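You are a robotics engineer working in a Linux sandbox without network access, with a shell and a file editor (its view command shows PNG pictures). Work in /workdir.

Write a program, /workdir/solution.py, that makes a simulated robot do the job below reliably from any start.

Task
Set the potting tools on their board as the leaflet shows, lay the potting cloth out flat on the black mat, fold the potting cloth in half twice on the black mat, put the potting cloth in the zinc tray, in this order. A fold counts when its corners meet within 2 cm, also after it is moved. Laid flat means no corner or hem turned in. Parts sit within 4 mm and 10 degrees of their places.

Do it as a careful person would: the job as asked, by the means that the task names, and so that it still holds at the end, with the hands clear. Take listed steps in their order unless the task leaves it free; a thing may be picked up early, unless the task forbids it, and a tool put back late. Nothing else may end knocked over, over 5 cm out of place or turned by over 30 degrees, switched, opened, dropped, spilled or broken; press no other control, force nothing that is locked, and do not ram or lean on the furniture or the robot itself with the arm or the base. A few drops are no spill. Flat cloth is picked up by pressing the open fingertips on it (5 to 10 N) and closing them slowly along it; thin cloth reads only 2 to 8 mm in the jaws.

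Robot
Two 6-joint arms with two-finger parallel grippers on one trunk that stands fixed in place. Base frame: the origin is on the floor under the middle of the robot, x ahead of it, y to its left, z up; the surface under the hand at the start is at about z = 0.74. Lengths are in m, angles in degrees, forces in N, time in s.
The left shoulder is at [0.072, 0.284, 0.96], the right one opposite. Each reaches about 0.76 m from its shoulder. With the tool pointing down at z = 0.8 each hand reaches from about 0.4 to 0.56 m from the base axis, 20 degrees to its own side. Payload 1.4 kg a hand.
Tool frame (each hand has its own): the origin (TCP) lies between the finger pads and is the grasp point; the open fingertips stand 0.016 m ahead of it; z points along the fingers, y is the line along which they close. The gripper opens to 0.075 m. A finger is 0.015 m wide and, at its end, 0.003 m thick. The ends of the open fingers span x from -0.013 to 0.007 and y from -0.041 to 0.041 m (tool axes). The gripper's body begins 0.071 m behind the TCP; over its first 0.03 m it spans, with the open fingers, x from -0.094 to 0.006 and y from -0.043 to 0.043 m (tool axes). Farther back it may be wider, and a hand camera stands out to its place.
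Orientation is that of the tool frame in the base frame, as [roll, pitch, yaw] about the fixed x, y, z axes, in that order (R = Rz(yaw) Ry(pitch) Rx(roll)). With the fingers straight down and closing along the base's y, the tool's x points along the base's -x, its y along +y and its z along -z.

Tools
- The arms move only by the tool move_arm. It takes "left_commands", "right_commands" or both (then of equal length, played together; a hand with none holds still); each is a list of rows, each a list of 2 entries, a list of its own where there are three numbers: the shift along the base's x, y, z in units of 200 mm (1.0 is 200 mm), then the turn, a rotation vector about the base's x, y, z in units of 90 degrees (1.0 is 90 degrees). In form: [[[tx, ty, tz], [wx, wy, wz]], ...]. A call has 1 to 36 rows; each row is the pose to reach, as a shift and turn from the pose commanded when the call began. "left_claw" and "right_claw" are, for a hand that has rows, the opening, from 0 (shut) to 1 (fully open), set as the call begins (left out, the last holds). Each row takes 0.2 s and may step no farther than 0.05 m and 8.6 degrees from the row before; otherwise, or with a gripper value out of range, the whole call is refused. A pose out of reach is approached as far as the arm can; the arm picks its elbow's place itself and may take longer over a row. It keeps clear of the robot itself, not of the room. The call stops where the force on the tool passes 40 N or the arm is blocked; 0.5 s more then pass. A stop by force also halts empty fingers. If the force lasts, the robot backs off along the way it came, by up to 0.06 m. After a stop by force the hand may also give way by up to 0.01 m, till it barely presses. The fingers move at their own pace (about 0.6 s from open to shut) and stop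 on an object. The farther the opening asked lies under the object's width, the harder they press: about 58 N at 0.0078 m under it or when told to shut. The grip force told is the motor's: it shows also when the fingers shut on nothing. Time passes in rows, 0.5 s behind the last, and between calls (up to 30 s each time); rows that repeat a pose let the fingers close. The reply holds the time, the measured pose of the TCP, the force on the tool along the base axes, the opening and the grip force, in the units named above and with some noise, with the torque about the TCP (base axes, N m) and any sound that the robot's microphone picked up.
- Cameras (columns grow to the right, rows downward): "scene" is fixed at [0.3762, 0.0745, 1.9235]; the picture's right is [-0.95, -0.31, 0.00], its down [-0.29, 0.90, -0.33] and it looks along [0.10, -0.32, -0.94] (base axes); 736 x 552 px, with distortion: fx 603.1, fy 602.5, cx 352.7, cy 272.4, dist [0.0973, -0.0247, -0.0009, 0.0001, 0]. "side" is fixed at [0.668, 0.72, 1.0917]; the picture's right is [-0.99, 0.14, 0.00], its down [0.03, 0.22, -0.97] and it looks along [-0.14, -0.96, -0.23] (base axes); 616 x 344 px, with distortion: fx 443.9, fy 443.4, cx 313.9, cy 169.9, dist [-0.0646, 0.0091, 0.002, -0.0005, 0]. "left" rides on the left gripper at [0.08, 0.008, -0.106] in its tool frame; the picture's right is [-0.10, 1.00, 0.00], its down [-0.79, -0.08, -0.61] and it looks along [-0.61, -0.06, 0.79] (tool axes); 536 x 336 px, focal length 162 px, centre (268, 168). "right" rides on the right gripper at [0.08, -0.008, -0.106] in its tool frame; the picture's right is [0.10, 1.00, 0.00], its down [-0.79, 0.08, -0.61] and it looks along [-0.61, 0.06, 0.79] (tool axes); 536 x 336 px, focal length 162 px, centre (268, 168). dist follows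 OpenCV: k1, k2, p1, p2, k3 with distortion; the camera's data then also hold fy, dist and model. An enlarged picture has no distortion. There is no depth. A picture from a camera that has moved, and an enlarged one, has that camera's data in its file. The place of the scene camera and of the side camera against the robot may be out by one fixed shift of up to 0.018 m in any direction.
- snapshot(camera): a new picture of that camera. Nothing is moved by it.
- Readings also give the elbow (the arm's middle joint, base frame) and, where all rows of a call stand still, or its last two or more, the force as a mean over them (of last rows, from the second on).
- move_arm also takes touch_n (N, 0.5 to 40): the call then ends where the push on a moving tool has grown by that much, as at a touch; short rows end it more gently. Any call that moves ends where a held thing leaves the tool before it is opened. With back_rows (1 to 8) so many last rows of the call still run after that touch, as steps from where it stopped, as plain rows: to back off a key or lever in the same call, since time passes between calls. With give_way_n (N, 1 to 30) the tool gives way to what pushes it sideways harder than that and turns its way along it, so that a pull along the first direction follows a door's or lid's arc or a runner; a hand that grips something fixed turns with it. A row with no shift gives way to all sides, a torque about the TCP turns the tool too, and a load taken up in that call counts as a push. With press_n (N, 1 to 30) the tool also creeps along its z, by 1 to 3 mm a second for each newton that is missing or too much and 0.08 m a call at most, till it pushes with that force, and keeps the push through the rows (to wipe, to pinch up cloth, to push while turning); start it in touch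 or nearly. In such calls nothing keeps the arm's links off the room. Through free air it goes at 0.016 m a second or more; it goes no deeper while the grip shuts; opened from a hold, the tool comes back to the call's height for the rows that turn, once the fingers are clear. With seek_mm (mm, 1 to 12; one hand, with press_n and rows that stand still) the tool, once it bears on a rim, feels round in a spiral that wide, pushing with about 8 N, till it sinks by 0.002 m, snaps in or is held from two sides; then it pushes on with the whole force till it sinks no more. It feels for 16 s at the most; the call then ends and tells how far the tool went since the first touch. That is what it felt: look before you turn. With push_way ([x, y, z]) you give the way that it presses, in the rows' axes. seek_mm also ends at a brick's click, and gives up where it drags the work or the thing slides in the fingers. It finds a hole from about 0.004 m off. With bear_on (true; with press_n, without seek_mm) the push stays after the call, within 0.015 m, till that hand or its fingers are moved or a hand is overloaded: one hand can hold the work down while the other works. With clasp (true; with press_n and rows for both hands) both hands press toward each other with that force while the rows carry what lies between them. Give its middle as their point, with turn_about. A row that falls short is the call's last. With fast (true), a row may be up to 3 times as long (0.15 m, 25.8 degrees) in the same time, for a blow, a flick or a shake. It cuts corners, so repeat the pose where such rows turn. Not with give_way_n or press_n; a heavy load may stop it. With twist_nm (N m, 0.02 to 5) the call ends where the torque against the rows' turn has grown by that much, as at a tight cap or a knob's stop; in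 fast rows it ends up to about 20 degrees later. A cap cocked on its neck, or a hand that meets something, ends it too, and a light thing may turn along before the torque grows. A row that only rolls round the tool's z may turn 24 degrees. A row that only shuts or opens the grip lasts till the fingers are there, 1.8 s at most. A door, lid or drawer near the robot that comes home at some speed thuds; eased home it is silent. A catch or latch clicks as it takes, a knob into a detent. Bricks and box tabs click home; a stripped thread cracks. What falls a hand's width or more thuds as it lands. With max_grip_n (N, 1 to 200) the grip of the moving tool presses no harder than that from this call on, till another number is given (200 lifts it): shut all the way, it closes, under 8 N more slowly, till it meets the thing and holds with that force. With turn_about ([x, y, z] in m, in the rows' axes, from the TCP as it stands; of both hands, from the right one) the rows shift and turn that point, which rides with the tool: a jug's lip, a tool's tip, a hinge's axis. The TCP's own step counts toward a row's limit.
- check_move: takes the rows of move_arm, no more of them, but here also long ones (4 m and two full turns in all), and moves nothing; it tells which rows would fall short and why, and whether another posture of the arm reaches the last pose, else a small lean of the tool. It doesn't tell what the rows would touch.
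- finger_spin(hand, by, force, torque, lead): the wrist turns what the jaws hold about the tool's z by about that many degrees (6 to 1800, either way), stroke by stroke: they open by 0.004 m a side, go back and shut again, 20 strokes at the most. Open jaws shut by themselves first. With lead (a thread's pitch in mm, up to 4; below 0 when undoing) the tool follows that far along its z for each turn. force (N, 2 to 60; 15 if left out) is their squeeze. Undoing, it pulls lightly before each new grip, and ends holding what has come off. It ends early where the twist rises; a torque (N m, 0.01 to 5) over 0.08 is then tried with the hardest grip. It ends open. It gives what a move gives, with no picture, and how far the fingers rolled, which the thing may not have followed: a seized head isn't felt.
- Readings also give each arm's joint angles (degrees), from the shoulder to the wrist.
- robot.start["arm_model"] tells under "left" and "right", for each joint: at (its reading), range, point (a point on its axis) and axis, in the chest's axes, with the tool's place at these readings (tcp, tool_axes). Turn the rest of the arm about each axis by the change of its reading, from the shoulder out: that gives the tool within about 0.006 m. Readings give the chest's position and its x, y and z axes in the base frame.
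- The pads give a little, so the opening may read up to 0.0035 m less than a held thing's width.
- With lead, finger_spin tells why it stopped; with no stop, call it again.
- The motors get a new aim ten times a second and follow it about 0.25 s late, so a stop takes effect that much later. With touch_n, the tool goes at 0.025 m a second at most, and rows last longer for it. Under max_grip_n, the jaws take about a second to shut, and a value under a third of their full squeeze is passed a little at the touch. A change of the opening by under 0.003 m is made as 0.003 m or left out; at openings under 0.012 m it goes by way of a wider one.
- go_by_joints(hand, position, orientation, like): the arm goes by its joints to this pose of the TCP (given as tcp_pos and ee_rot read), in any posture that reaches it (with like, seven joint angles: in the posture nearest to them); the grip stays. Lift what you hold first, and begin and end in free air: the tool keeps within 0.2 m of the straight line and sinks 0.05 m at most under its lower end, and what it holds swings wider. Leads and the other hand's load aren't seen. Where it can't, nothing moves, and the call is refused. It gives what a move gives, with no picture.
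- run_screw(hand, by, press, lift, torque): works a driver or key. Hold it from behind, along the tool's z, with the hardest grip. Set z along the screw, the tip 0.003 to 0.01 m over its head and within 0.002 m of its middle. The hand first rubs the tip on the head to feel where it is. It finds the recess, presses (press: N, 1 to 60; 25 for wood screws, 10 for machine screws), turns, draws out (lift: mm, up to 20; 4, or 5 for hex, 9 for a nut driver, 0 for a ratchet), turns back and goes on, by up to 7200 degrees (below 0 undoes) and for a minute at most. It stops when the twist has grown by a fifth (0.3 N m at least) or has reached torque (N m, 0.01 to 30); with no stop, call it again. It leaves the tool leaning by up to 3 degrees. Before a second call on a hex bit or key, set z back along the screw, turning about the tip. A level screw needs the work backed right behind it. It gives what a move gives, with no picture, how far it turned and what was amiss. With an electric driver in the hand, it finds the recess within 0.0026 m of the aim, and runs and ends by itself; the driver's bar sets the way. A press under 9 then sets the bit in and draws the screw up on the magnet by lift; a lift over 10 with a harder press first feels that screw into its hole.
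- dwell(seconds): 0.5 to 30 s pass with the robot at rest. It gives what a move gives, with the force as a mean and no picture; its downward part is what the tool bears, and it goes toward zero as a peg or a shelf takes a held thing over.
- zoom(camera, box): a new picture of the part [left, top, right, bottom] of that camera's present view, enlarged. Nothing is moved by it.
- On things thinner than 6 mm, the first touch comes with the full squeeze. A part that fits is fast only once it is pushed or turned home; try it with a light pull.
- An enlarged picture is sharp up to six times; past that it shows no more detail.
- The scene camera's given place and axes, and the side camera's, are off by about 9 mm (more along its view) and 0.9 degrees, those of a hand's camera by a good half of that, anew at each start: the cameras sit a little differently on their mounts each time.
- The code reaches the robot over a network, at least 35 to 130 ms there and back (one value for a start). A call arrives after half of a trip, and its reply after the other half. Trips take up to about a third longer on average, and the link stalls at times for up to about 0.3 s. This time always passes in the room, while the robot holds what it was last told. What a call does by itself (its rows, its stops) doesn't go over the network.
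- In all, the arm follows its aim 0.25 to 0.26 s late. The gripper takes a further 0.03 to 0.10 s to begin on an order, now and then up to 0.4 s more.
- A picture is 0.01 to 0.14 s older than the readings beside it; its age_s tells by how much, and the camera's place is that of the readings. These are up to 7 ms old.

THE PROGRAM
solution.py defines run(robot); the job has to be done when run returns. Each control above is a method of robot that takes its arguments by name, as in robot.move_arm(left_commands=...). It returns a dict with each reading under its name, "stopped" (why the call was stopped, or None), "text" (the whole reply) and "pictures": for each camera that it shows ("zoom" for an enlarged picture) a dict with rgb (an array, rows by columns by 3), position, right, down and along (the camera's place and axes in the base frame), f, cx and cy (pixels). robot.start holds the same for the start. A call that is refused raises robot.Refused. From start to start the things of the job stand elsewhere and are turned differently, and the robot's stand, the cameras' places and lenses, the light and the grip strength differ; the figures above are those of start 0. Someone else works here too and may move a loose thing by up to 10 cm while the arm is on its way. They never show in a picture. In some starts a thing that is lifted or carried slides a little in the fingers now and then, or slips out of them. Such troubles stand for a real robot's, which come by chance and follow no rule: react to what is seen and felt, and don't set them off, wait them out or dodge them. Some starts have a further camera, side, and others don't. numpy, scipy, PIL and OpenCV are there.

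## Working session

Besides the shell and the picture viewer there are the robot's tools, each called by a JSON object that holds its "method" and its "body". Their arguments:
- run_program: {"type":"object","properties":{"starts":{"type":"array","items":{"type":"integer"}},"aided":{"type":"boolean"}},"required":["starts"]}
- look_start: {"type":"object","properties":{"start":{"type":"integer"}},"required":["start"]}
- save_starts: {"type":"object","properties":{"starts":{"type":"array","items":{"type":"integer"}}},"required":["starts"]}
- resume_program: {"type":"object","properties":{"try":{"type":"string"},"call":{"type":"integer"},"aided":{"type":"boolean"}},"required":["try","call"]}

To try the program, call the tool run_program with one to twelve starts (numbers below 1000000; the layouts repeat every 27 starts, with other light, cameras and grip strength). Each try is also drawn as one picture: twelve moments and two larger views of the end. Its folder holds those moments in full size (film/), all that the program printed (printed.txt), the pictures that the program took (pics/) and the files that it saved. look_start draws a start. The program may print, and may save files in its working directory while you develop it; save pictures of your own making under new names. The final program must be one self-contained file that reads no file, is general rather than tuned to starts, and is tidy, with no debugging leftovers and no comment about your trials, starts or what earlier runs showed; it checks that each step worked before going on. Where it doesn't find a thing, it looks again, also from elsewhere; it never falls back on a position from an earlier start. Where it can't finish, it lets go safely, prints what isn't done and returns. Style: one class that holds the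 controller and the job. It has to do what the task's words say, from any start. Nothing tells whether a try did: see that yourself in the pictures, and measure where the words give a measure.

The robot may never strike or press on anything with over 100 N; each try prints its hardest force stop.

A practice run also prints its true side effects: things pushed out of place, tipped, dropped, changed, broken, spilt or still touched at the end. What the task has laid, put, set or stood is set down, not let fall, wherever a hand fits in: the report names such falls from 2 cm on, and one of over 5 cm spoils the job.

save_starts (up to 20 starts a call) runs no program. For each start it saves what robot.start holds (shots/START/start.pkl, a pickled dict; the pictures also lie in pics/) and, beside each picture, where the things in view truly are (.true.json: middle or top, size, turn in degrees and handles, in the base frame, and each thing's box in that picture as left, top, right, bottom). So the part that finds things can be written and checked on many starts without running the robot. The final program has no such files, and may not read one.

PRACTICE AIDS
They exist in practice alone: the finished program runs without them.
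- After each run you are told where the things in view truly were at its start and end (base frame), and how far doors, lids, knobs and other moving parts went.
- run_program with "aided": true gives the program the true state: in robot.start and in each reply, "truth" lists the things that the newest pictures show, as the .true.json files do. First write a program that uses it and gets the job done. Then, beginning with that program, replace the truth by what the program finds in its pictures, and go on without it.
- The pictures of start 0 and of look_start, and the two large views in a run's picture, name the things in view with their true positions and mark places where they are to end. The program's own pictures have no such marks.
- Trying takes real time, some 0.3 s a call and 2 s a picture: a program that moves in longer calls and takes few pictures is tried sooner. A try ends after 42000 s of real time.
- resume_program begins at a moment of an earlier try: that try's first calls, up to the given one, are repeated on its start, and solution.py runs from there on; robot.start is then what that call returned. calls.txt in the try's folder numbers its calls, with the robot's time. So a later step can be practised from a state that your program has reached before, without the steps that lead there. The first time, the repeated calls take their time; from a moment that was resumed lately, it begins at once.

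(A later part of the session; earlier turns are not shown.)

View /workdir/tmp/m.png

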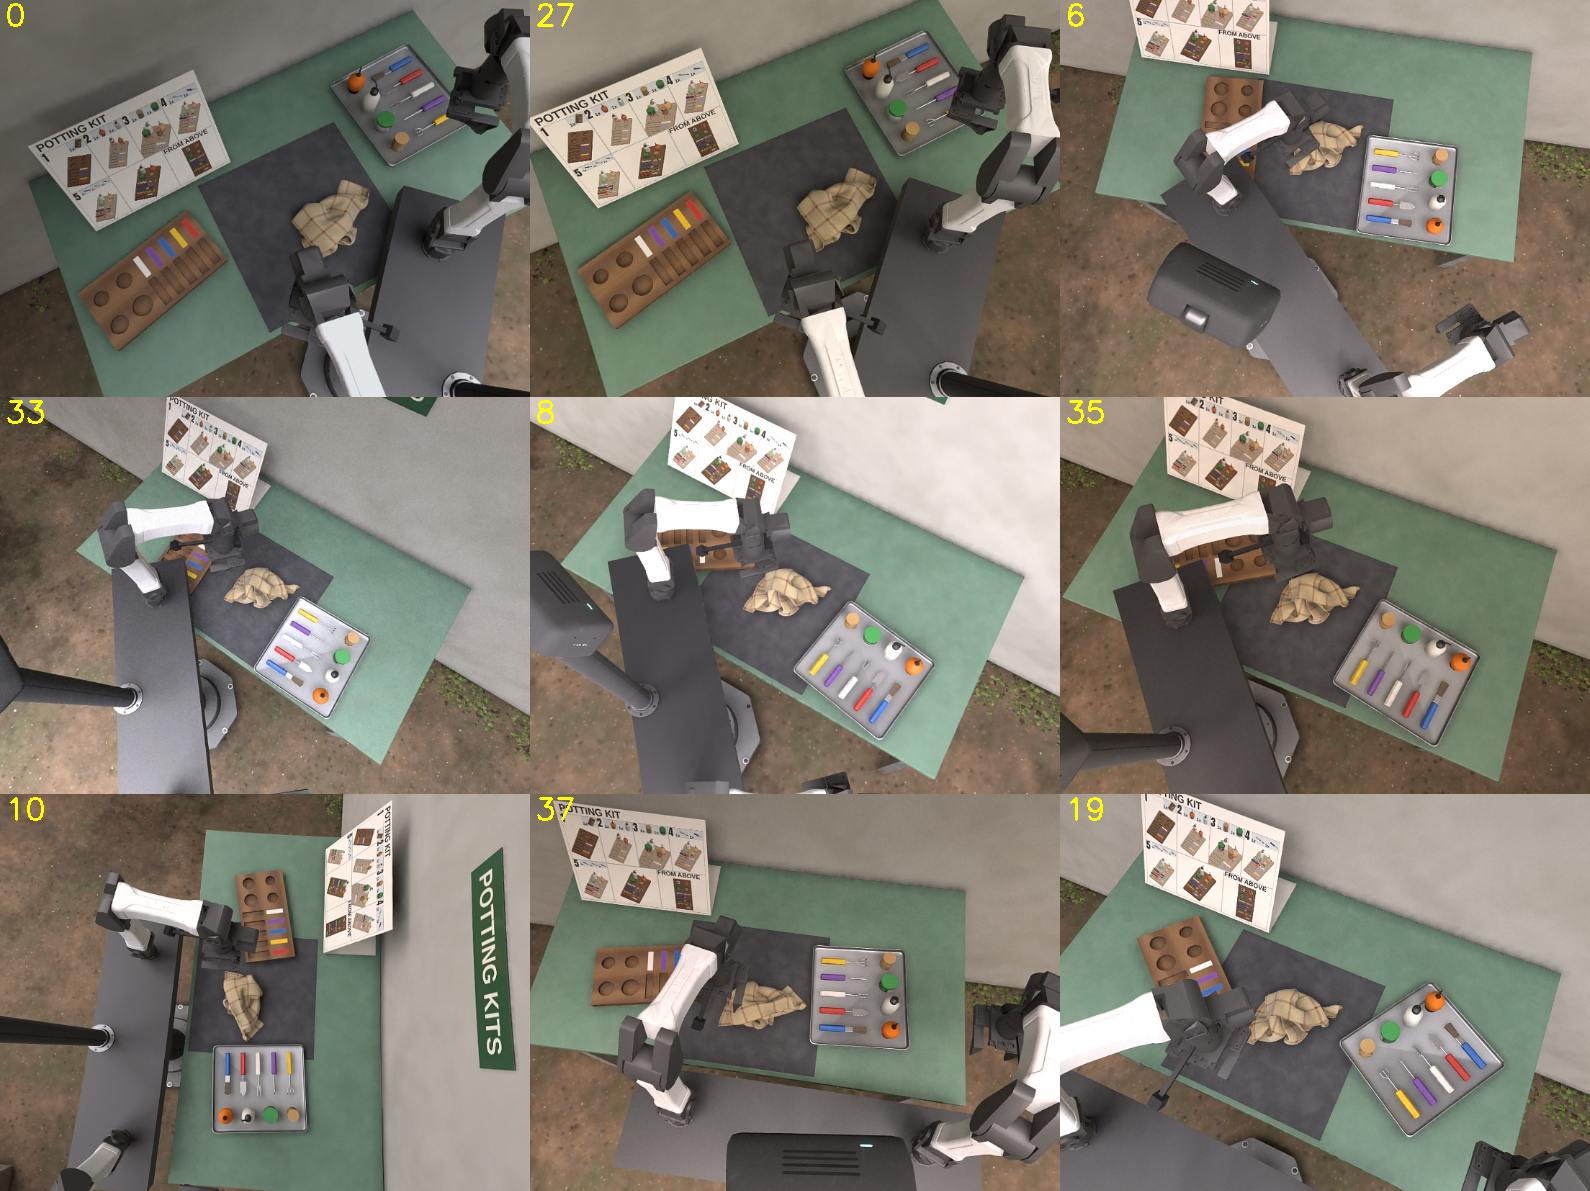

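```bash
cd /workdir && grep -h -E "shove|haul|BOARD|RETURN" runs/035_start*/dev.txt runs/034_start*/dev.txt | cut -c1-150 | head -60; ls tmp/truth_* 2>/dev/null; python3 - <<'E'
from tr import *
for i in (6,8,10,19):
    t=truth(i);print(i,{k:(np.round(v.get('centre',v.get('top'))[:2],3).tolist(),v.get('yaw')) for k,v in t.items()})
print(truth(0)['tool board'])
E
```

```text
BOARD ([442.0, 427.0], -147.0)
   shove left [-22.  83.   0.] cost 0.3 lean 22 share 0.99 343
   haul left [-25.  94.   0.] miss 2.1 [-0.6  0.4  0.1  1.4  2.4 -0.3] [3.8, -4.2, -1.1]
BOARD ([406.0, 495.0], -148.0) intr 0.026 [ 0.036 -0.068  0.   ]
   haul right [0. 0. 8.] miss 6.8 [-0.1 -0.3  0.3  0.9  0.5  0.2] [0.4, 0.6, -3.2]
   haul right [-10. -39.  -0.] miss 2.9 [-0.1 -0.7  0.2  0.8  0.7 -0.4] [4.1, 1.4, -3.7]
   haul right [0. 0. 8.] miss 2.2 [-0.1 -0.3 -0.4  0.8 -0.1 -0.1] [1.3, 0.1, -4.9]
   haul right [18. 33.  0.] miss 2.2 [ 0.2 -0.7 -0.6  0.8  0.3 -0.4] [-6.5, -2.2, -3.3]
   shove left [ 23. -43.   0.] cost 1.0 lean 22 share 0.90 146
   haul left [ 28. -54.   0.] miss 4.5 [ 0.6  0.1  0.4  1.6 -2.3  0.2] [1.5, 6.8, -0.8]
RETURN True ([431.0, 451.0], -148.0) ([521.0, -321.0], -103.0)
BOARD ([507.0, 335.0], -18.0)
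   shove left [ 15. 122.   0.] cost 0.2 lean 23 share 0.98 311
   haul left [ 17. 134.   0.] miss 2.3 [-0.9  0.1 -0.2  0.3  1.8 -0.2] [2.7, -3.5, -0.9]
BOARD ([532.0, 451.0], -15.0) intr 0.016 [-0.024 -0.116 -0.   ]
   haul right [0. 0. 8.] miss 1.7 [ 0.2 -0.  -1.   1.7  0.  -0.1] [3.0, 0.8, -4.8]
   haul right [-16. -89.  -0.] miss 2.8 [ 0.7  0.2 -1.7  1.7  1.1  0.7] [1.9, 0.2, -5.0]
   haul right [0. 0. 8.] miss 2.0 [-0.  -0.5 -0.1  0.6 -0.1 -0. ] [0.7, 0.4, -4.7]
   haul right [15. 90.  0.] miss 1.6 [-0.2 -0.6 -0.4 -0.2  0.3  0.1] [-2.7, -1.2, -3.9]
   shove left [   4. -114.    0.] cost 1.5 lean 38 share 0.91 164
   haul left [   5. -126.    0.] miss 13.0 [ 0.6  1.4  0.8  4.7  1.1 -0.8] [0.3, 0.4, 5.5]
RETURN True ([531.0, 324.0], -18.0) ([523.0, -288.0], -10.0)
BOARD ([513.0, 440.0], 73.0)
   shove left [15. 61.  0.] cost 0.2 lean 22 share 0.89 139
   haul left [18. 73.  0.] miss 2.4 [-0.5 -0.3  0.1 -0.8  2.7 -0.5] [-5.3, -3.3, 1.4]
BOARD ([532.0, 493.0], 71.0) intr 0.027 [-0.018 -0.053  0.   ]
   shove left [ -9. -26.   0.] cost 1.0 lean 32 share 0.86 126
   haul left [-12. -37.   0.] miss 2.8 [ 1.7  0.1  0.4  4.1 -2.1 -0.1] [3.4, 6.4, -1.2]
   shove left [32. 31.  0.] cost 0.8 lean 27 share 0.35 49
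   shove left [17. 17.  0.] cost 0.8 lean 27 share 0.28 37
   shove left [39. 38.  0.] cost 0.8 lean 23 share 0.31 40
   shove left [19. 23.  0.] cost 1.1 lean 27 share 0.33 45
RETURN True ([522.0, 462.0], 72.0) ([474.0, -309.0], -16.0)
BOARD ([521.0, 430.0], 169.0)
   shove left [-14. 100.   0.] cost 0.3 lean 23 share 0.97 380
   haul left [-15. 111.   0.] miss 1.6 [-0.7  0.1 -0.3  0.3  1.5 -0.5] [3.8, -4.2, -0.5]
   shove left [-4. 25.  0.] cost 0.3 lean 23 share 0.96 377
   haul left [-5. 37.  0.] miss 4.6 [-0.5 -0.2  0.5 -0.1  2.  -0. ] [1.0, -2.9, 1.6]
BOARD ([527.0, 541.0], 175.0) intr 0.017 [-0.005 -0.111 -0.   ]
   shove left [  23. -105.    0.] cost 1.8 lean 38 share 0.86 143
   haul left [  26. -116.    0.] miss 2.0 [ 2.3  2.   0.5  6.4 -2.4 -0.6] [-2.7, 7.0, 7.7]
RETURN False ([540.0, 442.0], 176.0) ([482.0, -306.0], -17.0)
6 {'tool board': ([0.202, 0.525], -40.0), 'red mini spade': ([0.477, 0.034], -43.0), 'yellow mini rake': ([0.587, 0.152], -43.0), 'blue mini brush': ([0.438, -0.004], -43.0), 'purple mini dibber': ([0.55, 0.113], -43.0), 'white mini fork': ([0.514, 0.072], -43.0), 'squeeze bottle': ([0.583, -0.044], -133.0), 'air blower': ([0.532, -0.098], -133.0), 'sealed powder tub': ([0.634, 0.01], -133.0), 'twine spool': ([0.685, 0.064], -133.0), 'potting cloth': ([0.408, 0.31], None), 'black mat': ([0.379, 0.308], -45.0), 'kit tray': ([0.547, 0.042], -133.0)}
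8 {'tool board': ([0.191, 0.478], -102.0), 'red mini spade': ([0.574, -0.119], 36.0), 'yellow mini rake': ([0.479, 0.012], 36.0), 'blue mini brush': ([0.604, -0.164], 36.0), 'purple mini dibber': ([0.51, -0.032], 36.0), 'white mini fork': ([0.543, -0.074], 36.0), 'squeeze bottle': ([0.671, -0.029], -54.0), 'air blower': ([0.714, -0.089], -54.0), 'sealed powder tub': ([0.628, 0.031], -54.0), 'twine spool': ([0.584, 0.091], -54.0), 'potting cloth': ([0.408, 0.239], None), 'black mat': ([0.379, 0.238], -45.0), 'kit tray': ([0.58, -0.048], -54.0)}
10 {'tool board': ([0.452, 0.5], 11.0), 'red mini spade': ([0.416, -0.09], -85.0), 'yellow mini rake': ([0.577, -0.075], -85.0), 'blue mini brush': ([0.362, -0.092], -85.0), 'purple mini dibber': ([0.523, -0.079], -85.0), 'white mini fork': ([0.469, -0.086], -85.0), 'squeeze bottle': ([0.443, -0.219], -175.0), 'air blower': ([0.37, -0.225], -175.0), 'sealed powder tub': ([0.517, -0.212], -175.0), 'twine spool': ([0.591, -0.206], -175.0), 'potting cloth': ([0.389, 0.174], None), 'kit tray': ([0.473, -0.13], -175.0), 'zinc tray': ([0.473, -0.13], -175.0)}
19 {'tool board': ([0.506, 0.334], -40.0), 'red mini spade': ([0.587, -0.391], 59.0), 'yellow mini rake': ([0.447, -0.308], 59.0), 'blue mini brush': ([0.632, -0.42], 59.0), 'purple mini dibber': ([0.493, -0.336], 59.0), 'white mini fork': ([0.54, -0.362], 59.0), 'squeeze bottle': ([0.639, -0.27], -31.0), 'air blower': ([0.703, -0.308], -31.0), 'sealed powder tub': ([0.576, -0.232], -31.0), 'twine spool': ([0.512, -0.194], -31.0), 'potting cloth': ([0.507, 0.031], None), 'black mat': ([0.486, 0.05], -90.0), 'kit tray': ([0.564, -0.324], -31.0)}
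{'name': 'tool board', 'centre': [0.71, -0.031, 0.75], 'size': [0.184, 0.35, 0.02], 'yaw': -32.0, 'tilt': 0, 'foot_top_z': [0.74, 0.76], 'box': [106, 291, 317, 489]}
```

```bash
cd /workdir && python3 - <<'E'
import re
s=open('mock.py').read()
s=s.replace("""t={**pickle.load(open(f,'rb')),**t}
    return t""","""t={**pickle.load(open(f,'rb')),**t}
    if 'kit tray' in t: t.setdefault('zinc tray',t['kit tray'])
    if i%27==10: t.setdefault('black mat',{'top':[.416,.19,.742],'yaw':-90})
    return t""")
open('mock.py','w').write(s)
E
python3 - <<'E'
exec(open('/workdir/mock.py').read())
for i in range(27):
    t=layout(i);print(i,t['black mat'].get('top'),t['black mat']['yaw'],np.round(t['potting cloth'].get('centre',t['potting cloth'].get('top'))[:2],3),end=' | ')
c=camera_of(start(10)['pictures']['scene']);develop(c,colour_gain(c.rgb));print(find_mat(c))
E
cat > t57.py <<'E'
# make room + plan all items in the mock
exec(open('t29.py').read().split("if __name__")[0]);VERB=False
for i in map(int,sys.argv[1:]) if len(sys.argv)>1 else range(27):
    j,t=setup(i);j.homes={'board':j.board,'tray':j.tray};t0=time.time();o='intr %.0f '%(j.intrusion(j.board,BOARD_HALF)*100)
    for _ in range(2):
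        p=j.plan_board_aside()
        if p: j.board=shifted(j.board,p.by);o+='[%s %s by %s cost %.1f] '%(p.hand,getattr(p,'kind',''),np.round(p.by*100,1)[:2],p.cost)
    o+='-> %.0f '%(j.intrusion(j.board,BOARD_HALF)*100)
    grid=box_grid(j.mat[:2,3],(.6,.6),.01,MAT_Z);F=apply(inverse(j.table_frame()),grid)
    bare=(j.floor_under(grid)<MAT_Z)&(F[:,0]>-.235)&(F[:,0]<.27)&(distance_to(j.heap[0],grid)>0)&(distance_to(solid(pose(p=PLATFORM[0]),PLATFORM[1]+[0,0,.2]),grid)>0)
    j.ground=NS(origin=grid[0,:2],room=ndimage.distance_transform_edt(bare.reshape(121,121))*.01)
    out=[]
    for it in KIT:
        s=''
        for k in range(3):
            m=j.plan_move(it,relay_cost=2+2*k)
            if m is None: s+='NONE';break
            s+='%s%.0f/%d '%(m.hand[0].upper() if m.final else m.hand[0],m.cost,round((max((T@inverse(m.grasp))[2,3] for T in m.way)-it.rest-.74)*100));j.poses[it.name]=flat_pose(*m.target[:3,3],heading(m.target[:,0]))
            if m.final: break
        j.poses[it.name]=j.board@it.seat;out.append(s.strip())
    if norm(j.strayed('board'))>STRAY: r=j.plan_board_return();o+='back %s cost %.1f'%(np.round(r.by*100,1)[:2],r.cost)
    print(i,o,'\n    ',' | '.join(out),'%.0fs'%(time.time()-t0),flush=True)
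E
python3 t57.py 0 6 8 10 19
```

```text
0 [0.379, -0.308, 0.742] -135.0 [ 0.306 -0.308] | 1 [0.436, 0.1, 0.742] -90.0 [0.44  0.089] | 2 [0.386, 0.15, 0.742] -90.0 [0.363 0.199] | 3 [0.386, 0.15, 0.742] -90.0 [0.403 0.189] | 4 [0.536, 0.1, 0.742] -90.0 [0.575 0.129] | 5 [0.386, 0.05, 0.742] -90.0 [0.349 0.037] | 6 [0.379, 0.308, 0.742] -45.0 [0.408 0.31 ] | 7 [0.486, 0.15, 0.742] -90.0 [0.507 0.081] | 8 [0.379, 0.238, 0.742] -45.0 [0.408 0.239] | 9 [0.486, 0.15, 0.742] -90.0 [0.445 0.136] | 10 [0.416, 0.19, 0.742] -90 [0.389 0.174] | 11 [0.436, 0.1, 0.742] -90.0 [0.427 0.146] | 12 [0.436, 0.1, 0.742] -90.0 [0.521 0.046] | 13 [0.436, 0.0, 0.742] -90.0 [0.432 0.008] | 14 [0.486, -0.05, 0.742] -90.0 [ 0.546 -0.122] | 15 [0.486, 0.15, 0.742] -90.0 [0.537 0.123] | 16 [0.386, -0.05, 0.742] -90.0 [ 0.444 -0.108] | 17 [0.486, -0.05, 0.742] -90.0 [ 0.507 -0.035] | 18 [0.386, 0.15, 0.742] -90.0 [0.454 0.105] | 19 [0.486, 0.05, 0.742] -90.0 [0.507 0.031] | 20 [0.386, -0.05, 0.742] -90.0 [ 0.38  -0.008] | 21 [0.436, 0.2, 0.742] -90.0 [0.398 0.185] | 22 [0.486, 0.05, 0.742] -90.0 [0.507 0.031] | 23 [0.436, 0.1, 0.742] -90.0 [0.456 0.016] | 24 [0.386, 0.15, 0.742] -90.0 [0.471 0.133] | 25 [0.386, 0.25, 0.742] -90.0 [0.411 0.271] | 26 [0.486, 0.0, 0.742] -90.0 [ 0.555 -0.045] | (array([[ 0.9999, -0.0162,  0.    ,  0.4312],
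       [ 0.0162,  0.9999,  0.    ,  0.2137],
       [ 0.    ,  0.    ,  1.    ,  0.742 ],
       [ 0.    ,  0.    ,  0.    ,  1.    ]]), 1.673196256160736)
0 intr -1 -> -1  
     NONE | NONE | NONE | NONE | NONE | r11/4 R9/7 | r10/4 R5/4 | r6/4 R4/7 | r5/4 R2/4 2s
6 intr 5 [left  by [-1.8  4.4] cost 0.5] -> 1 back [ 0.8 -1.8] cost 0.7 
     L4/7 | L3/7 | NONE | L3/9 | L4/9 | L3/9 | L3/12 | L5/8 | r6/4 L3/12 9s
8 intr 12 [left  by [-2.   7.5] cost 0.6] [left  by [-2.9  1.6] cost 0.3] -> 2 back [ 2.1 -8.6] cost 1.5 
     NONE | r6/7 L1/4 | L3/9 | r6/7 L2/9 | L6/17 | L3/15 | r6/7 L3/14 | L3/14 | r6/4 L3/14 16s
10 intr 10 [left  by [-1.2  9.2] cost 0.2] -> 1 back [ 3.1 -7.2] cost 1.3 
     r6/7 L1/4 | L3/7 | r6/4 L1/4 | r5/4 L2/7 | L3/7 | L3/7 | L2/7 | L4/4 | L2/7 7s
19 intr 13 [left  by [-5.  12.1] cost 0.6] -> 1 back [ 3.9 -9.5] cost 0.7 
     NONE | r5/7 L1/7 | r3/4 L1/4 | r4/7 L1/7 | r5/6 L2/4 | r4/6 L1/4 | r6/7 L2/7 | r4/4 L2/4 | r4/4 L2/4 12s
```

```bash
cd /workdir && grep -h "\[short\]" runs/0[34]*/dev.txt | cut -c1-230 | sed 's/[0-9.]\+/N/g' | sort | uniq -c | sort -rn | head -8; grep -h "\[stop\]" runs/0[34]*/dev.txt | cut -c1-230 | sed 's/[0-9.]\+/N/g' | sort | uniq -c | sort -rn | head; sed -n '1,12p;120,189p' src/e_cloth_vision.py; grep -h real runs/035_start*/dev.txt
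```

```text
      3    [stop] N stopped in row N (left hand): the held thing left the tool; the comman
      2    [stop] N stopped in row N (right hand): the held thing left the tool; the comma
      2    [stop] N stopped in row N (left hand): the force on the tool passed its limit a
      1    [stop] N stopped in row N (right hand): the held thing left the tool; the comm
      1    [stop] N stopped in row N (left hand): the held thing left the tool; the comma


# ---------------------------------------------------------------- seeing the cloth

CLOTH_SIDE = 0.376
STRIPE_PERIOD, STRIPE_WIDTH, STRIPE_INSETS = 0.047, 0.003, (0.005, 0.027)
PLAN_STEP = 0.001
PINCH_GAP, FOLD_GAP, STROKE_GAP, HEM_INSET = 0.045, 0.05, 0.02, 0.014
FLAT_FLAW, STROKE_LAG = 0.007, 0.004
HALF_SIDE, FOLD_DRAG, FOLD_TILT, RIDGE = CLOTH_SIDE / 2, 0.03, 0.8, 0.024
TOW_GAP, TOW_BAR = 0.036, 0.13

def hem_between(view, a, b):
    """Whether the outline runs nearly straight from one corner to the other."""
    count, u = len(view.outline), unit(b.tip - a.tip)
    for start, end in ((a.index, b.index), (b.index, a.index)):
        arc = view.outline[(start + np.arange((end - start) % count + 1)) % count]
        if np.abs((arc - a.tip) @ across(u)).max() < 0.03:
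            return True
    return False


def hem_corners(view):
    """Where the lines along the four sides of a roughly oblong outline meet, anticlockwise."""
    P = view.outline
    corners = cv2.boxPoints(cv2.minAreaRect((P * 1000).astype(np.float32))) / 1000.0
    corners = corners[np.argsort([heading(c - view.middle) for c in corners])]
    for scale in (0.02, 0.012, 0.007, 0.004, 0.003):
        lines = []
        for a, b in zip(corners, np.roll(corners, -1, 0)):
            u = unit(b - a)
            along, inward = (P - a) @ u, (P - a) @ across(u)
            weight = (np.abs(along - norm(b - a) / 2) < norm(b - a) / 2 - 0.008) / (1 + (inward / scale) ** 2) + 1e-9
            slope, offset = np.polyfit(along, inward, 1, w=weight)
            lines.append((a + offset * across(u), u + slope * across(u)))
        corners = np.array([a + u * (across(v) @ (b - a)) / (across(v) @ u) for (a, u), (b, v) in zip(lines[-1:] + lines, lines)])
    return corners


def squareness(view):
    """The corners of an outspread cloth, how much is missing at each, and how much each side and diagonal is short."""
    corners = hem_corners(view)
    for corner in view.corners:
        k = np.linalg.norm(corners - corner.tip, axis=1).argmin()
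        if corner.own > 0.5 and norm(corners[k] - corner.tip) < 0.02:
            corners[k] = corner.tip
    sides = np.roll(corners, -1, 0) - corners
    tree = cKDTree(view.outline)
    marks = corners[:, None] + np.linspace(0.1, 0.9, 25)[:, None] * sides[:, None]
    notches = (tree.query(marks)[0] * (plan_sample(view, view.mask, marks) < 0.5)).max(1)
    found = NS(corners=corners, middle=corners.mean(0), missing=tree.query(corners)[0], notches=notches,
               short=CLOTH_SIDE - np.linalg.norm(sides, axis=1),
               slack=CLOTH_SIDE * math.sqrt(2) - np.linalg.norm(np.roll(corners, 2, 0) - corners, axis=1))
    found.flaw = max(found.missing.max(), notches.max(), np.abs(found.short).max(), 0.7 * found.slack.max(), 0.25 * (0.995 - view.share))
    return found


def inset_point(view, point, inward, inset):
    """The place this far inside the cloth's edge, on the line through a point near that edge."""
    line = point + np.outer(np.arange(-0.03, 0.03, 0.0005), inward)
    return line[(plan_sample(view, view.mask, line[None])[0] > 0.5).argmax()] + inset * inward


def oblong(view, closed):
    """The folded cloth's corners, anticlockwise from the edge that about faces a direction; its sides; and how far it is from a rectangle."""
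    corners = hem_corners(view)
    corners = np.roll(corners, -int(np.argmax([across(unit(a - b)) @ closed for a, b in zip(corners, np.roll(corners, -1, 0))])), 0)
    sides = np.roll(corners, -1, 0) - corners
    marks = corners[:, None] + np.linspace(0.08, 0.92, 25)[:, None] * sides[:, None]
    skew = abs(norm(corners[0] - corners[2]) - norm(corners[1] - corners[3]))
    return NS(corners=corners, middle=corners.mean(0), sides=np.linalg.norm(sides, axis=1), facing=across(unit(sides[2] - sides[0])),
              ragged=cKDTree(view.outline).query(marks)[0].max(1), skew=skew)


def towed(corners, point, by):
    """Where a flat thing with these corners goes when it is drawn at a point, and how far it turns."""
    swing, spread = 0.0, 0.28 * ((corners - corners.mean(0)) ** 2).sum(1).mean()
    for _ in range(5):
        arm = point - corners.mean(0)
        step = across(arm) @ by / 5 / (spread + arm @ arm)
        corners, point, swing = point + by / 5 + (corners - point) @ turn(step * UP)[:2, :2].T, point + by / 5, swing + step
    return corners, swing
real {'go_by_joints': 2, 'move_arm': 671, 'snapshot': 53, 'zoom': 60, 'dwell': 1} cpu 46
real {'go_by_joints': 37, 'move_arm': 1179, 'snapshot': 60, 'zoom': 72, 'dwell': 2, 'move_armP': 175} cpu 53
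real {'go_by_joints': 72, 'move_arm': 1635, 'snapshot': 83, 'zoom': 88, 'dwell': 3, 'move_armP': 321} cpu 76
real {'go_by_joints': 2, 'move_arm': 597, 'snapshot': 59, 'zoom': 73, 'dwell': 1} cpu 44
real {'go_by_joints': 44, 'move_arm': 1144, 'snapshot': 70, 'zoom': 89, 'dwell': 1, 'move_armP': 213} cpu 53
real {'go_by_joints': 55, 'move_arm': 1283, 'snapshot': 77, 'zoom': 94, 'dwell': 2, 'move_armP': 252} cpu 62
real {'go_by_joints': 3, 'move_arm': 891, 'snapshot': 73, 'zoom': 332, 'dwell': 1} cpu 102
real {'go_by_joints': 41, 'move_arm': 1562, 'snapshot': 81, 'zoom': 347, 'dwell': 1, 'move_armP': 194} cpu 110
real {'go_by_joints': 54, 'move_arm': 1743, 'snapshot': 91, 'zoom': 354, 'dwell': 2, 'move_armP': 228} cpu 123
real {'go_by_joints': 3, 'move_arm': 631, 'snapshot': 52, 'zoom': 55, 'dwell': 1} cpu 41
real {'go_by_joints': 61, 'move_arm': 1683, 'snapshot': 62, 'zoom': 78, 'dwell': 1, 'move_armP': 340} cpu 55
real {'go_by_joints': 72, 'move_arm': 1790, 'snapshot': 68, 'zoom': 84, 'dwell': 2, 'move_armP': 369} cpu 66
```

```bash
cd /workdir && cp -r src tmp/src_ctx11 && cat > ed.py <<'E'
def sub(f,a,b,n=1):
    s=open('/workdir/'+f).read();assert s.count(a)>=1 and (n==0 or s.count(a)==n),(f,s.count(a),a[:60]);open('/workdir/'+f,'w').write(s.replace(a,b))
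def between(f,a,b,new):
    s=open('/workdir/'+f).read();i=s.index(a);k=len(s) if b is None else s.index(b,i);open('/workdir/'+f,'w').write(s[:i]+new+s[k:])
E
python3 - <<'E'
from ed import *
# ---- board finder
sub('src/b_vision.py',"TAG_X, TAG_HALF = 0.0415, np.array([0.032, 0.008])","TAG_X, SLOT_X, TAG_HALF = 0.0415, -0.040, np.array([0.032, 0.008])")
sub('src/f_items.py',"WELL_DEPTH, SLOT_DEPTH, SLOT_X = 0.012, 0.006, -0.040","WELL_DEPTH, SLOT_DEPTH = 0.012, 0.006")
between('src/b_vision.py','def find_board(cam):','def find_tray','''def find_board(cam, filled=()):
    """The board is sought with one of its tags, or of the handles in its filled slots, on that one's colour."""
    marks = [(colour, x) for colour in ("blue", "purple", "red", "white") for x in (TAG_X, SLOT_X)[:1 + (colour in filled)]]
    poses = np.concatenate([level_poses(places_of_colour(cam, colour, BOARD_Z, 0.01, "wood" * (colour == "white")), np.radians(np.arange(0, 360, 6)))
                            @ pose(p=[-x, -TAGS[colour], 0]) for colour, x in marks])
    pattern = BOARD_PATTERN + [(box_grid((SLOT_X, TAGS[colour]), (0.024, 0), 0.016, 0.008), colour, 0.16) for colour in filled]
    return best_match(cam, pattern, poses, 0.012, 0.1, 12) if len(poses) else (None, 0.0)


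''')
between('src/k_items.py','    def hidden_by_items','    def map_ground','''    def hidden_by_items(self, cam, board):
        mask = cam.covered.astype(np.uint8)
        for item in KIT:
            for part in item.parts if item.name in self.poses else ():
                paint_hull(mask, cam, apply(board @ item.seat if item.name in self.seated else self.poses[item.name], part.points))
        return cv2.dilate(mask, np.ones((5, 5), np.uint8))

    def fit_board(self, cam, board, spread=(1e-5, 1e-5, 0.03, 0.01, 0.01, 1e-5), reaches=(6, 3, 2), about=np.eye(4)):
        """Fits the board's pose to a picture; the spread is of its turn and shift about a place on it."""
        hidden = self.hidden_by_items(cam, board)

        def moved(v):
            return nudged(board @ about, v) @ inverse(about)

        fit = fit_outlines(lambda v: [(cam, moved(v), lambda: board_edges(cam, moved(v)), hidden)], spread, reaches, tolerance=1.3)
        fit.pose = moved(fit.v)
        return fit

    def track_furniture(self, cam, ours=False):
        """Follows the board and the tray in a scene picture; where someone else has put them is their place from then on."""
        before, fit = {"board": self.board, "tray": self.tray}, self.fit_board(cam, self.board)
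        if ours or fit.share < 0.75:
            board = find_board(cam, [colour for colour in TAGS if any(name.startswith(colour) for name in self.seated)])[0]
            fit = fit if board is None else max(fit, self.fit_board(cam, board), key=lambda f: f.good * f.share)
        log('   board share %.2f' % fit.share, np.round((fit.pose - self.board)[:2, 3] * 1e3, 1))  # DEV
        self.board = fit.pose
        self.poses.update({item.name: self.board @ item.seat for item in KIT if item.name in self.seated})
        self.tray = find_tray(cam, self.tray)[0]
        if norm(self.tray - before["tray"]) > 0.003: log('   tray moved', np.round((self.tray - before["tray"])[:2, 3] * 1e3, 1))  # DEV
        for name, T in before.items():
            shift = (getattr(self, name) - T)[:3, 3]
            self.homes[name] = shifted(self.homes.get(name, T), shift * (norm(shift) > 0.035 and not ours))

''')
sub('src/m_room.py','self.board, [1e-5, 1e-5, 0.03, 0.01, 0.01, 1e-5], (6, 3, 2))','self.board)')
E
ls runs/043_start1/pics | head -30; ls runs/04*/ck_*; ls runs/033_start3 | grep -c p_; grep -n "tilt 45\|tilt 90" runs/033_start*/dev.txt | cut -c1-150 | head -30
```

```text
817_scene.json
817_scene.png
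818_zoom.json
818_zoom.png
832_scene.json
832_scene.png
833_zoom.json
833_zoom.png
838_zoom.json
838_zoom.png
839_zoom.json
839_zoom.png
852_left.json
852_left.png
856_left.json
856_left.png
858_left.json
858_left.png
860_left.json
860_left.png
863_left.json
863_left.png
865_left.json
865_left.png
868_left.json
868_left.png
870_left.json
870_left.png
874_left.json
874_left.png
runs/040_start1/ck_727.pkl
runs/040_start1/ck_754.pkl
runs/040_start1/ck_786.pkl
runs/041_start1/ck_854.pkl
103
runs/033_start3/dev.txt:494:   seek yellow rake 0.80 0.78 err [-1 -1  6] -1 tilt 45
runs/033_start3/dev.txt:508:   look right 0.73 0.69 [ 2.8 -7.1 -1.3] err [ 2 -8  5] -1 tilt 45
runs/033_start3/dev.txt:514:   look left 0.91 0.86 [ 0.5  0.1 -0.9] err [-1  1  8] -0 tilt 45
runs/033_start3/dev.txt:534:   in hand 0.88 0.83 [[0.2, -0.1, -0.0], [0.0, -0.0, 0.0]] err [2 3 9] -0 tilt 45
runs/033_start3/dev.txt:538:   in hand 0.88 0.81 [[-0.2, -0.3, 0.1], [0.0, 0.7, 0.0]] err [2 3 9] -1 tilt 45
runs/033_start3/dev.txt:544:   in hand 0.87 0.79 [[-0.0, 0.4, -0.4], [-0.0, 0.5, 0.0]] err [2 2 9] -1 tilt 45
runs/033_start3/dev.txt:548:   in hand 0.83 0.72 [[0.3, 0.2, -0.3], [0.0, 0.1, 0.0]] err [2 3 9] -1 tilt 45
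runs/033_start3/dev.txt:558:   in hand 0.87 0.78 [[-0.2, 0.0, -0.4], [-0.0, 0.8, -0.0]] err [1 2 8] -1 tilt 45
runs/033_start3/dev.txt:562:   in hand 0.88 0.82 [[0.1, 0.2, -0.4], [0.0, 0.1, -0.0]] err [ 2  3 11] -1 tilt 45
runs/033_start3/dev.txt:566:   in hand 0.84 0.76 [[-0.1, -0.1, 0.6], [0.0, 0.6, 0.0]] err [ 1  4 10] -1 tilt 45
runs/033_start9/dev.txt:292:   sits 0.91 0.81 [[1.5, 1.1, -0.1], [-0.2, -0.5, -0.3]] TRUE [ 1.4  0.2 -3.8] -0 tilt 45
runs/033_start9/dev.txt:293:===== purple dibber True TRUE [ 1.4  0.2 -3.8] -0 tilt 45 t 659
runs/033_start9/dev.txt:370:END purple dibber TRUE [ 1.4  0.2 -3.8] -0 tilt 45
```

```bash
cd /workdir && cat > t58.py <<'E'
exec(open('vl.py').read())
import time
j=job('runs/040_start1/ck_754.pkl');B=j.board.copy();T=j.tray.copy()
c=load('runs/043_start1/pics/817_scene.png');c.T=j.scene_pose;develop(c,j.gains['scene']);cover(c,j.robot_mask(c,'scene'))
for d in ([0,0],[.02,0],[-.03,0],[.08,0],[-.08,0],[0,.04],[0,-.04],[.05,.05]):
    j.board=B@pose(p=[*d,0]);t0=time.time();j.track_furniture(c);print(d,np.round((j.board-B)[:2,3]*1e3,1),'%.1fs'%(time.time()-t0))
for f in ([],list(TAGS)): P,s=find_board(c,f);print(np.round((P-B)[:2,3]*1e3),s)
E
python3 t58.py
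```

```text
   board share 0.92 [-0.  -0.1]
[0, 0] [-0.  -0.1] 0.1s
   board share 0.88 [17.  10.7]
[0.02, 0] [0.1 0. ] 0.2s
   board share 0.88 [-25.3 -16. ]
[-0.03, 0] [0.1 0. ] 0.2s
   board share 0.88 [67.7 42.7]
[0.08, 0] [0.1 0. ] 0.2s
   board share 0.88 [-67.6 -42.7]
[-0.08, 0] [0.1 0. ] 0.2s
   board share 0.88 [-21.3  33.8]
[0, 0.04] [0.1 0. ] 0.2s
   board share 0.88 [ 21.4 -33.8]
[0, -0.04] [0.1 0. ] 0.2s
   board share 0.88 [15.6 69. ]
[0.05, 0.05] [0.1 0. ] 0.2s
[ 3. -2.] 1.6147929541766644
[ 4. -2.] 2.4192487467080355
```

```bash
cd /workdir && python3 - <<'E'
from ed import *
sub('src/b_vision.py','''    "cloth": ((0.03, 0.55), (-0.55, -0.10), (3.7, 9.0), 0.05),
''','''    "any": ((-4.0, 4.0), (-4.0, 4.0), (0.0, 9.0), 0.1),
''')
f='src/f_items.py'
sub(f,'''def spout_turned(cam, T):''','''def wires(*lines):
    """Convex pieces of wire along polylines, in mm."""
    return [np.vstack([box_corners(p, 1.1) for p in ends]) / 1000 for line in lines for ends in zip(line, line[1:])]


def stands(T):
    return T[2, 2] > 0.5


def spout_turned(cam, T):''')
between(f,'def upright(name','def shaft(end)','''def upright(name, step, well, parts, grip_height, width, force, pointed=lambda cam, T: T):
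    """A round thing; its frame lies on its axis, at the height where it is gripped."""
    grasps = [pose(R, 0.003 * R[:, 0]) for yaw in np.radians(np.arange(0, 360, 15))
              for R in (hand_axes(yaw, lean) for lean in np.radians([-26, -14, 0, 12, 24, 33, 42, 52]))]
    raising = [pose(TOPPLED.T @ hand_axes(math.pi * (lean > 0), lean)) for lean in np.radians([-33, -29, -25, 34, 38, 42, 46])]
    parts = [(colour, points - grip_height * UP) for colour, points in parts]
    return kit_item(name, [*well, grip_height - WELL_DEPTH], parts, step=step, upright=True, rest=grip_height, width=width, force=force,
                    opening=width + 0.014, sway=0.17, grasps=np.array(grasps), raising=np.array(raising), tilts=np.eye(4)[None], pointed=pointed)


def hand_tool(name, step, head, blade, eighths=(0, 1, -1, 2), head_colour="grey+black"):
    """A tool with an eight-sided handle; its frame lies in the middle of that, with x toward its head.

    Its blade shows by which of these eighths of a turn it lies rolled over."""
    tag = name.split()[0]
    grasps = [pose(R, [0.008, 0, -GRIP_DEPTH + abs(R[2, 0]) * 0.006] - R @ FINGERTIP) for yaw in (0, math.pi)
              for R in (hand_axes(yaw, lean) for lean in np.radians(np.arange(-24, 41, 8)))]
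    parts = [("pale" if tag == "white" else tag, lying(lathed([(-39, 7), (-36, 9.74), (36, 9.74), (39, 7)], 8)))]
    parts += [(head_colour, head[0])] + [(None, points) for points in head[1:]]
    tilts = [pose(turn([a, 0, 0]), 0.011 * abs(a) * UP) for a in np.radians([0, -7, 7, -13, 13, -18, 18])]
    return kit_item(name, [SLOT_X, TAGS[tag] + 0.001, 0.009 - SLOT_DEPTH], parts, step=step, upright=False, rest=0.009, width=0.018, force=25,
                    opening=0.029, sway=0.42, grasps=np.array(grasps), tilts=np.array(tilts), pointed=head_turned,
                    blade=NS(parts=[NS(colour="any", points=points) for points in blade]), eighths=eighths)


''')
sub(f,'BOTTLE_GRIP, GRIP_DEPTH = 0.061, 0.0055','BOTTLE_GRIP, GRIP_DEPTH = 0.061, 0.004\nTOPPLED = turn([0, math.pi / 2, 0])')
sub(f,'# In the order of the leaflet\'s steps.\n','# The number after each name is its step on the leaflet.\n')
for n,k in (('air blower',2),('squeeze bottle',2),('twine spool',3),('powder tub',3)): sub(f,'upright("%s", ('%n,'upright("%s", %d, ('%(n,k))
between(f,'    hand_tool("white fork"',']\n\n\ndef convex_outline','''    hand_tool("white fork", 4, [shaft(72), flat_head([(72, 7), (107, 7)], 2)], [flat_head([(71, 2), (76, 7), (106, 6.3)], 2)]),
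    hand_tool("purple dibber", 4, [shaft(90), shaft(103)], [], (0,)),
    hand_tool("blue brush", 5, [BRISTLES, flat_head([(39, 8), (62, 8)], 6)], [BRISTLES], head_colour="wood+tan"),
    hand_tool("yellow rake", 5, [shaft(74), flat_head([(74, 13), (104, 13)], 18) + [0, 0, 0.003]],
              wires(*([(76, 0, 0), (87, y, 0), (100, y, 0), (104, y, 10)] for y in (-10, 0, 10))), (0, 1, -1, 2, -2, 3, -3, 4)),
    hand_tool("red spade", 5, [shaft(59), flat_head([(60, 11), (106, 11)], 3)], [flat_head([(61, 11), (93, 11), (107, 2.5)], 2)]),
''')
sub(f,'SPOUT = np.vstack','BRISTLES = flat_head([(62, 8), (99, 11), (102, 0)], 5)\nSPOUT = np.vstack')
sub(f,'def squashed(item','''def roll_scores(cam, item, T):
    scores = []
    for P in (T @ pose(turn([k * math.pi / 4, 0, 0])) for k in item.eighths):
        poses = poses_round(P, T[:3, :3], [0, 0, 0.018, 0.002, 0, 0], [0, 0, 0.006, 0.001, 0, 0])
        scores.append(outline_scores(cam, merged(silhouette(cam, P, item.blade, 0.001)), poses, 0.0006).max())
    return np.array(scores)


def merged(edges):
    return [edge(*(np.concatenate([getattr(e, k) for e in edges]) for k in ("points", "normals")), "any")] if edges else []


def squashed(item''')
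E
grep -n '"cloth"' src/*.py; cat > t59.py <<'E'
exec(open('dev.py').read());exec(open('exp/ilib.py').read())
import time
def pload(f):
    d=pickle.load(open(f,'rb'));c=dict(d['cam']);c['rgb']=cv2.imdecode(c['rgb'],1);h,w=c['rgb'].shape[:2];c['covered']=np.unpackbits(c['covered'])[:h*w].reshape(h,w)
    hand=min(HANDS,key=lambda h:norm(d['tools'][h][:3,3]-c['T'][:3,3]));return cam_from(c,d['gains'][hand]),d
if __name__=='__main__':
  R={};ims=[]
  for f in sorted(sum((glob.glob(p+'/p_*_look.pkl')+glob.glob(p+'/p_*_sits.pkl') for p in sys.argv[1:]),[])):
    d=pickle.load(open(f,'rb'));it=next(i for i in KIT if i.name==d['item'])
    if it.upright or len(it.eighths)<2: continue
    c,d=pload(f);s=roll_scores(c,it,d['P']);t=d['truth'][NAMES[it.name]]['tilt'];m=s[0]-s[1:].max();R.setdefault((it.name,t),[]).append(round(m*100))
    if m<.04 or t>20:
        print(f[5:],it.name,t,np.round(s*100));im=c.rgb.copy();P=d['P']@pose(turn([it.eighths[s.argmax()]*math.pi/4,0,0]))
        for e in silhouette(c,P,it.blade,.002): dots(im,project(c,apply(P,e.points)),(255,0,0))
        u=project(c,apply(P,[.08,0,0])).astype(int);im=cv2.getRectSubPix(im,(240,240),tuple(map(float,u)));cv2.putText(im,f[14:-4],(2,12),0,.45,(255,255,0));ims.append(im)
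  for k,v in R.items(): print(k,sorted(v))
  ims=(ims+[ims[0]*0]*5)[:min(24,(len(ims)+5)//6*6)];save('tmp/m.png',np.vstack([np.hstack(ims[k:k+6]) for k in range(0,len(ims),6)]))
E
python3 t59.py runs/033_start*
```

```text
033_start1/p_028_look.pkl white fork 0 [47. 46. 47. 40.]
033_start1/p_051_look.pkl yellow rake 0 [47. 39. 42. 43. 46. 41. 41. 50.]
033_start1/p_053_look.pkl yellow rake 0 [60. 48. 45. 51. 48. 45. 46. 58.]
033_start1/p_079_sits.pkl yellow rake 0 [62. 53. 52. 56. 56. 51. 52. 59.]
033_start12/p_028_look.pkl white fork 0 [37. 31. 33. 34.]
033_start12/p_029_look.pkl white fork 0 [12. 17. 12. 30.]
033_start12/p_030_look.pkl white fork 0 [37. 39. 36. 40.]
033_start12/p_031_look.pkl white fork 0 [35. 31. 31. 34.]
033_start12/p_032_look.pkl white fork 0 [36. 33. 40. 37.]
033_start12/p_033_look.pkl white fork 0 [15. 27. 19. 35.]
033_start12/p_034_look.pkl white fork 0 [28. 31. 30. 33.]
033_start12/p_035_look.pkl white fork 0 [30. 30. 30. 34.]
033_start12/p_036_look.pkl white fork 0 [29. 40. 40. 43.]
033_start12/p_037_look.pkl white fork 0 [35. 29. 37. 28.]
033_start12/p_045_look.pkl blue brush 0 [58. 56. 48. 38.]
033_start12/p_049_sits.pkl blue brush 0 [57. 55. 52. 41.]
033_start12/p_050_look.pkl yellow rake 0 [57. 45. 47. 49. 50. 45. 45. 55.]
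033_start12/p_052_look.pkl yellow rake 0 [57. 47. 48. 48. 50. 51. 50. 62.]
033_start12/p_056_sits.pkl yellow rake 0 [59. 53. 54. 53. 54. 52. 53. 61.]
033_start14/p_049_sits.pkl yellow rake 6 [56. 50. 48. 48. 47. 49. 52. 56.]
033_start15/p_032_look.pkl white fork 0 [57. 53. 49. 45.]
033_start15/p_051_look.pkl yellow rake 0 [44. 34. 32. 38. 38. 34. 34. 41.]
033_start15/p_053_look.pkl yellow rake 0 [57. 44. 44. 48. 48. 46. 45. 59.]
033_start15/p_057_sits.pkl yellow rake 0 [58. 52. 53. 50. 52. 52. 53. 60.]
033_start3/p_024_look.pkl white fork 0 [30. 38. 31. 38.]
033_start3/p_025_look.pkl white fork 0 [24. 32. 29. 37.]
033_start3/p_026_look.pkl white fork 0 [32. 34. 36. 34.]
033_start3/p_027_look.pkl white fork 0 [21. 35. 29. 41.]
033_start3/p_028_look.pkl white fork 0 [28. 32. 29. 31.]
033_start3/p_029_look.pkl white fork 0 [26. 37. 26. 40.]
033_start3/p_030_look.pkl white fork 0 [36. 46. 46. 43.]
033_start3/p_031_look.pkl white fork 0 [21. 23. 23. 35.]
033_start3/p_032_look.pkl white fork 0 [28. 27. 30. 27.]
033_start3/p_033_look.pkl white fork 0 [27. 24. 27. 25.]
033_start3/p_034_look.pkl white fork 0 [28. 37. 35. 38.]
033_start3/p_035_look.pkl white fork 0 [24. 33. 32. 41.]
033_start3/p_036_look.pkl white fork 0 [27. 32. 34. 33.]
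033_start3/p_037_look.pkl white fork 0 [19. 29. 28. 37.]
033_start3/p_038_look.pkl white fork 0 [29. 32. 28. 30.]
033_start3/p_039_look.pkl white fork 0 [29. 37. 31. 37.]
033_start3/p_040_look.pkl white fork 0 [29. 32. 30. 31.]
033_start3/p_041_look.pkl white fork 0 [27. 36. 27. 38.]
033_start3/p_066_look.pkl yellow rake 0 [47. 40. 39. 40. 42. 34. 37. 44.]
033_start3/p_067_look.pkl yellow rake 45 [42. 44. 51. 43. 48. 43. 46. 38.]
033_start3/p_069_look.pkl yellow rake 45 [45. 47. 56. 50. 49. 47. 46. 41.]
033_start3/p_095_sits.pkl yellow rake 37 [55. 52. 60. 53. 56. 52. 53. 49.]
033_start4/p_038_look.pkl blue brush 0 [64. 55. 61. 35.]
033_start4/p_047_look.pkl yellow rake 0 [59. 47. 46. 48. 47. 47. 48. 61.]
033_start4/p_051_sits.pkl yellow rake 0 [58. 54. 53. 50. 52. 53. 53. 59.]
033_start7/p_030_look.pkl white fork 0 [48. 45. 44. 36.]
033_start7/p_051_look.pkl yellow rake 0 [49. 40. 39. 44. 44. 42. 41. 53.]
033_start7/p_053_look.pkl yellow rake 0 [63. 47. 48. 55. 56. 47. 49. 60.]
033_start7/p_059_sits.pkl yellow rake 1 [63. 55. 55. 58. 59. 55. 55. 63.]
033_start9/p_076_look.pkl blue brush 0 [62. 50. 63. 38.]
033_start9/p_083_look.pkl yellow rake 0 [50. 40. 39. 44. 43. 41. 41. 50.]
('white fork', 0) [-20, -20, -19, -18, -16, -15, -14, -13, -13, -12, -10, -10, -8, -8, -7, -5, -5, -4, -4, -4, -4, -3, -3, -2, -1, -1, 0, 0, 3, 3, 3, 5, 6, 6, 6, 7, 10]
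('blue brush', 0) [-1, 2, 2, 3, 4, 5, 5, 5, 5, 5, 5, 5, 5, 5, 5, 5, 6, 7, 8, 8, 8, 8, 8, 9, 11, 11, 13, 14, 15, 18]
('yellow rake', 0) [-5, -4, -3, -3, -2, -2, -1, -1, 0, 2, 2, 3, 3, 3, 3, 4, 6, 7]
('red spade', 0) [13, 13, 14, 15, 17, 18, 20, 20, 20, 20, 20, 21, 21, 21, 21, 21, 22, 23, 23, 24, 25, 25]
('yellow rake', 6) [0]
('blue brush', 3) [10]
('yellow rake', 45) [-12, -9]
('yellow rake', 37) [-5]
('white fork', 1) [6]
('blue brush', 1) [5]
('yellow rake', 1) [0, 8]
('red spade', 1) [18]
('white fork', 2) [7, 8]
```

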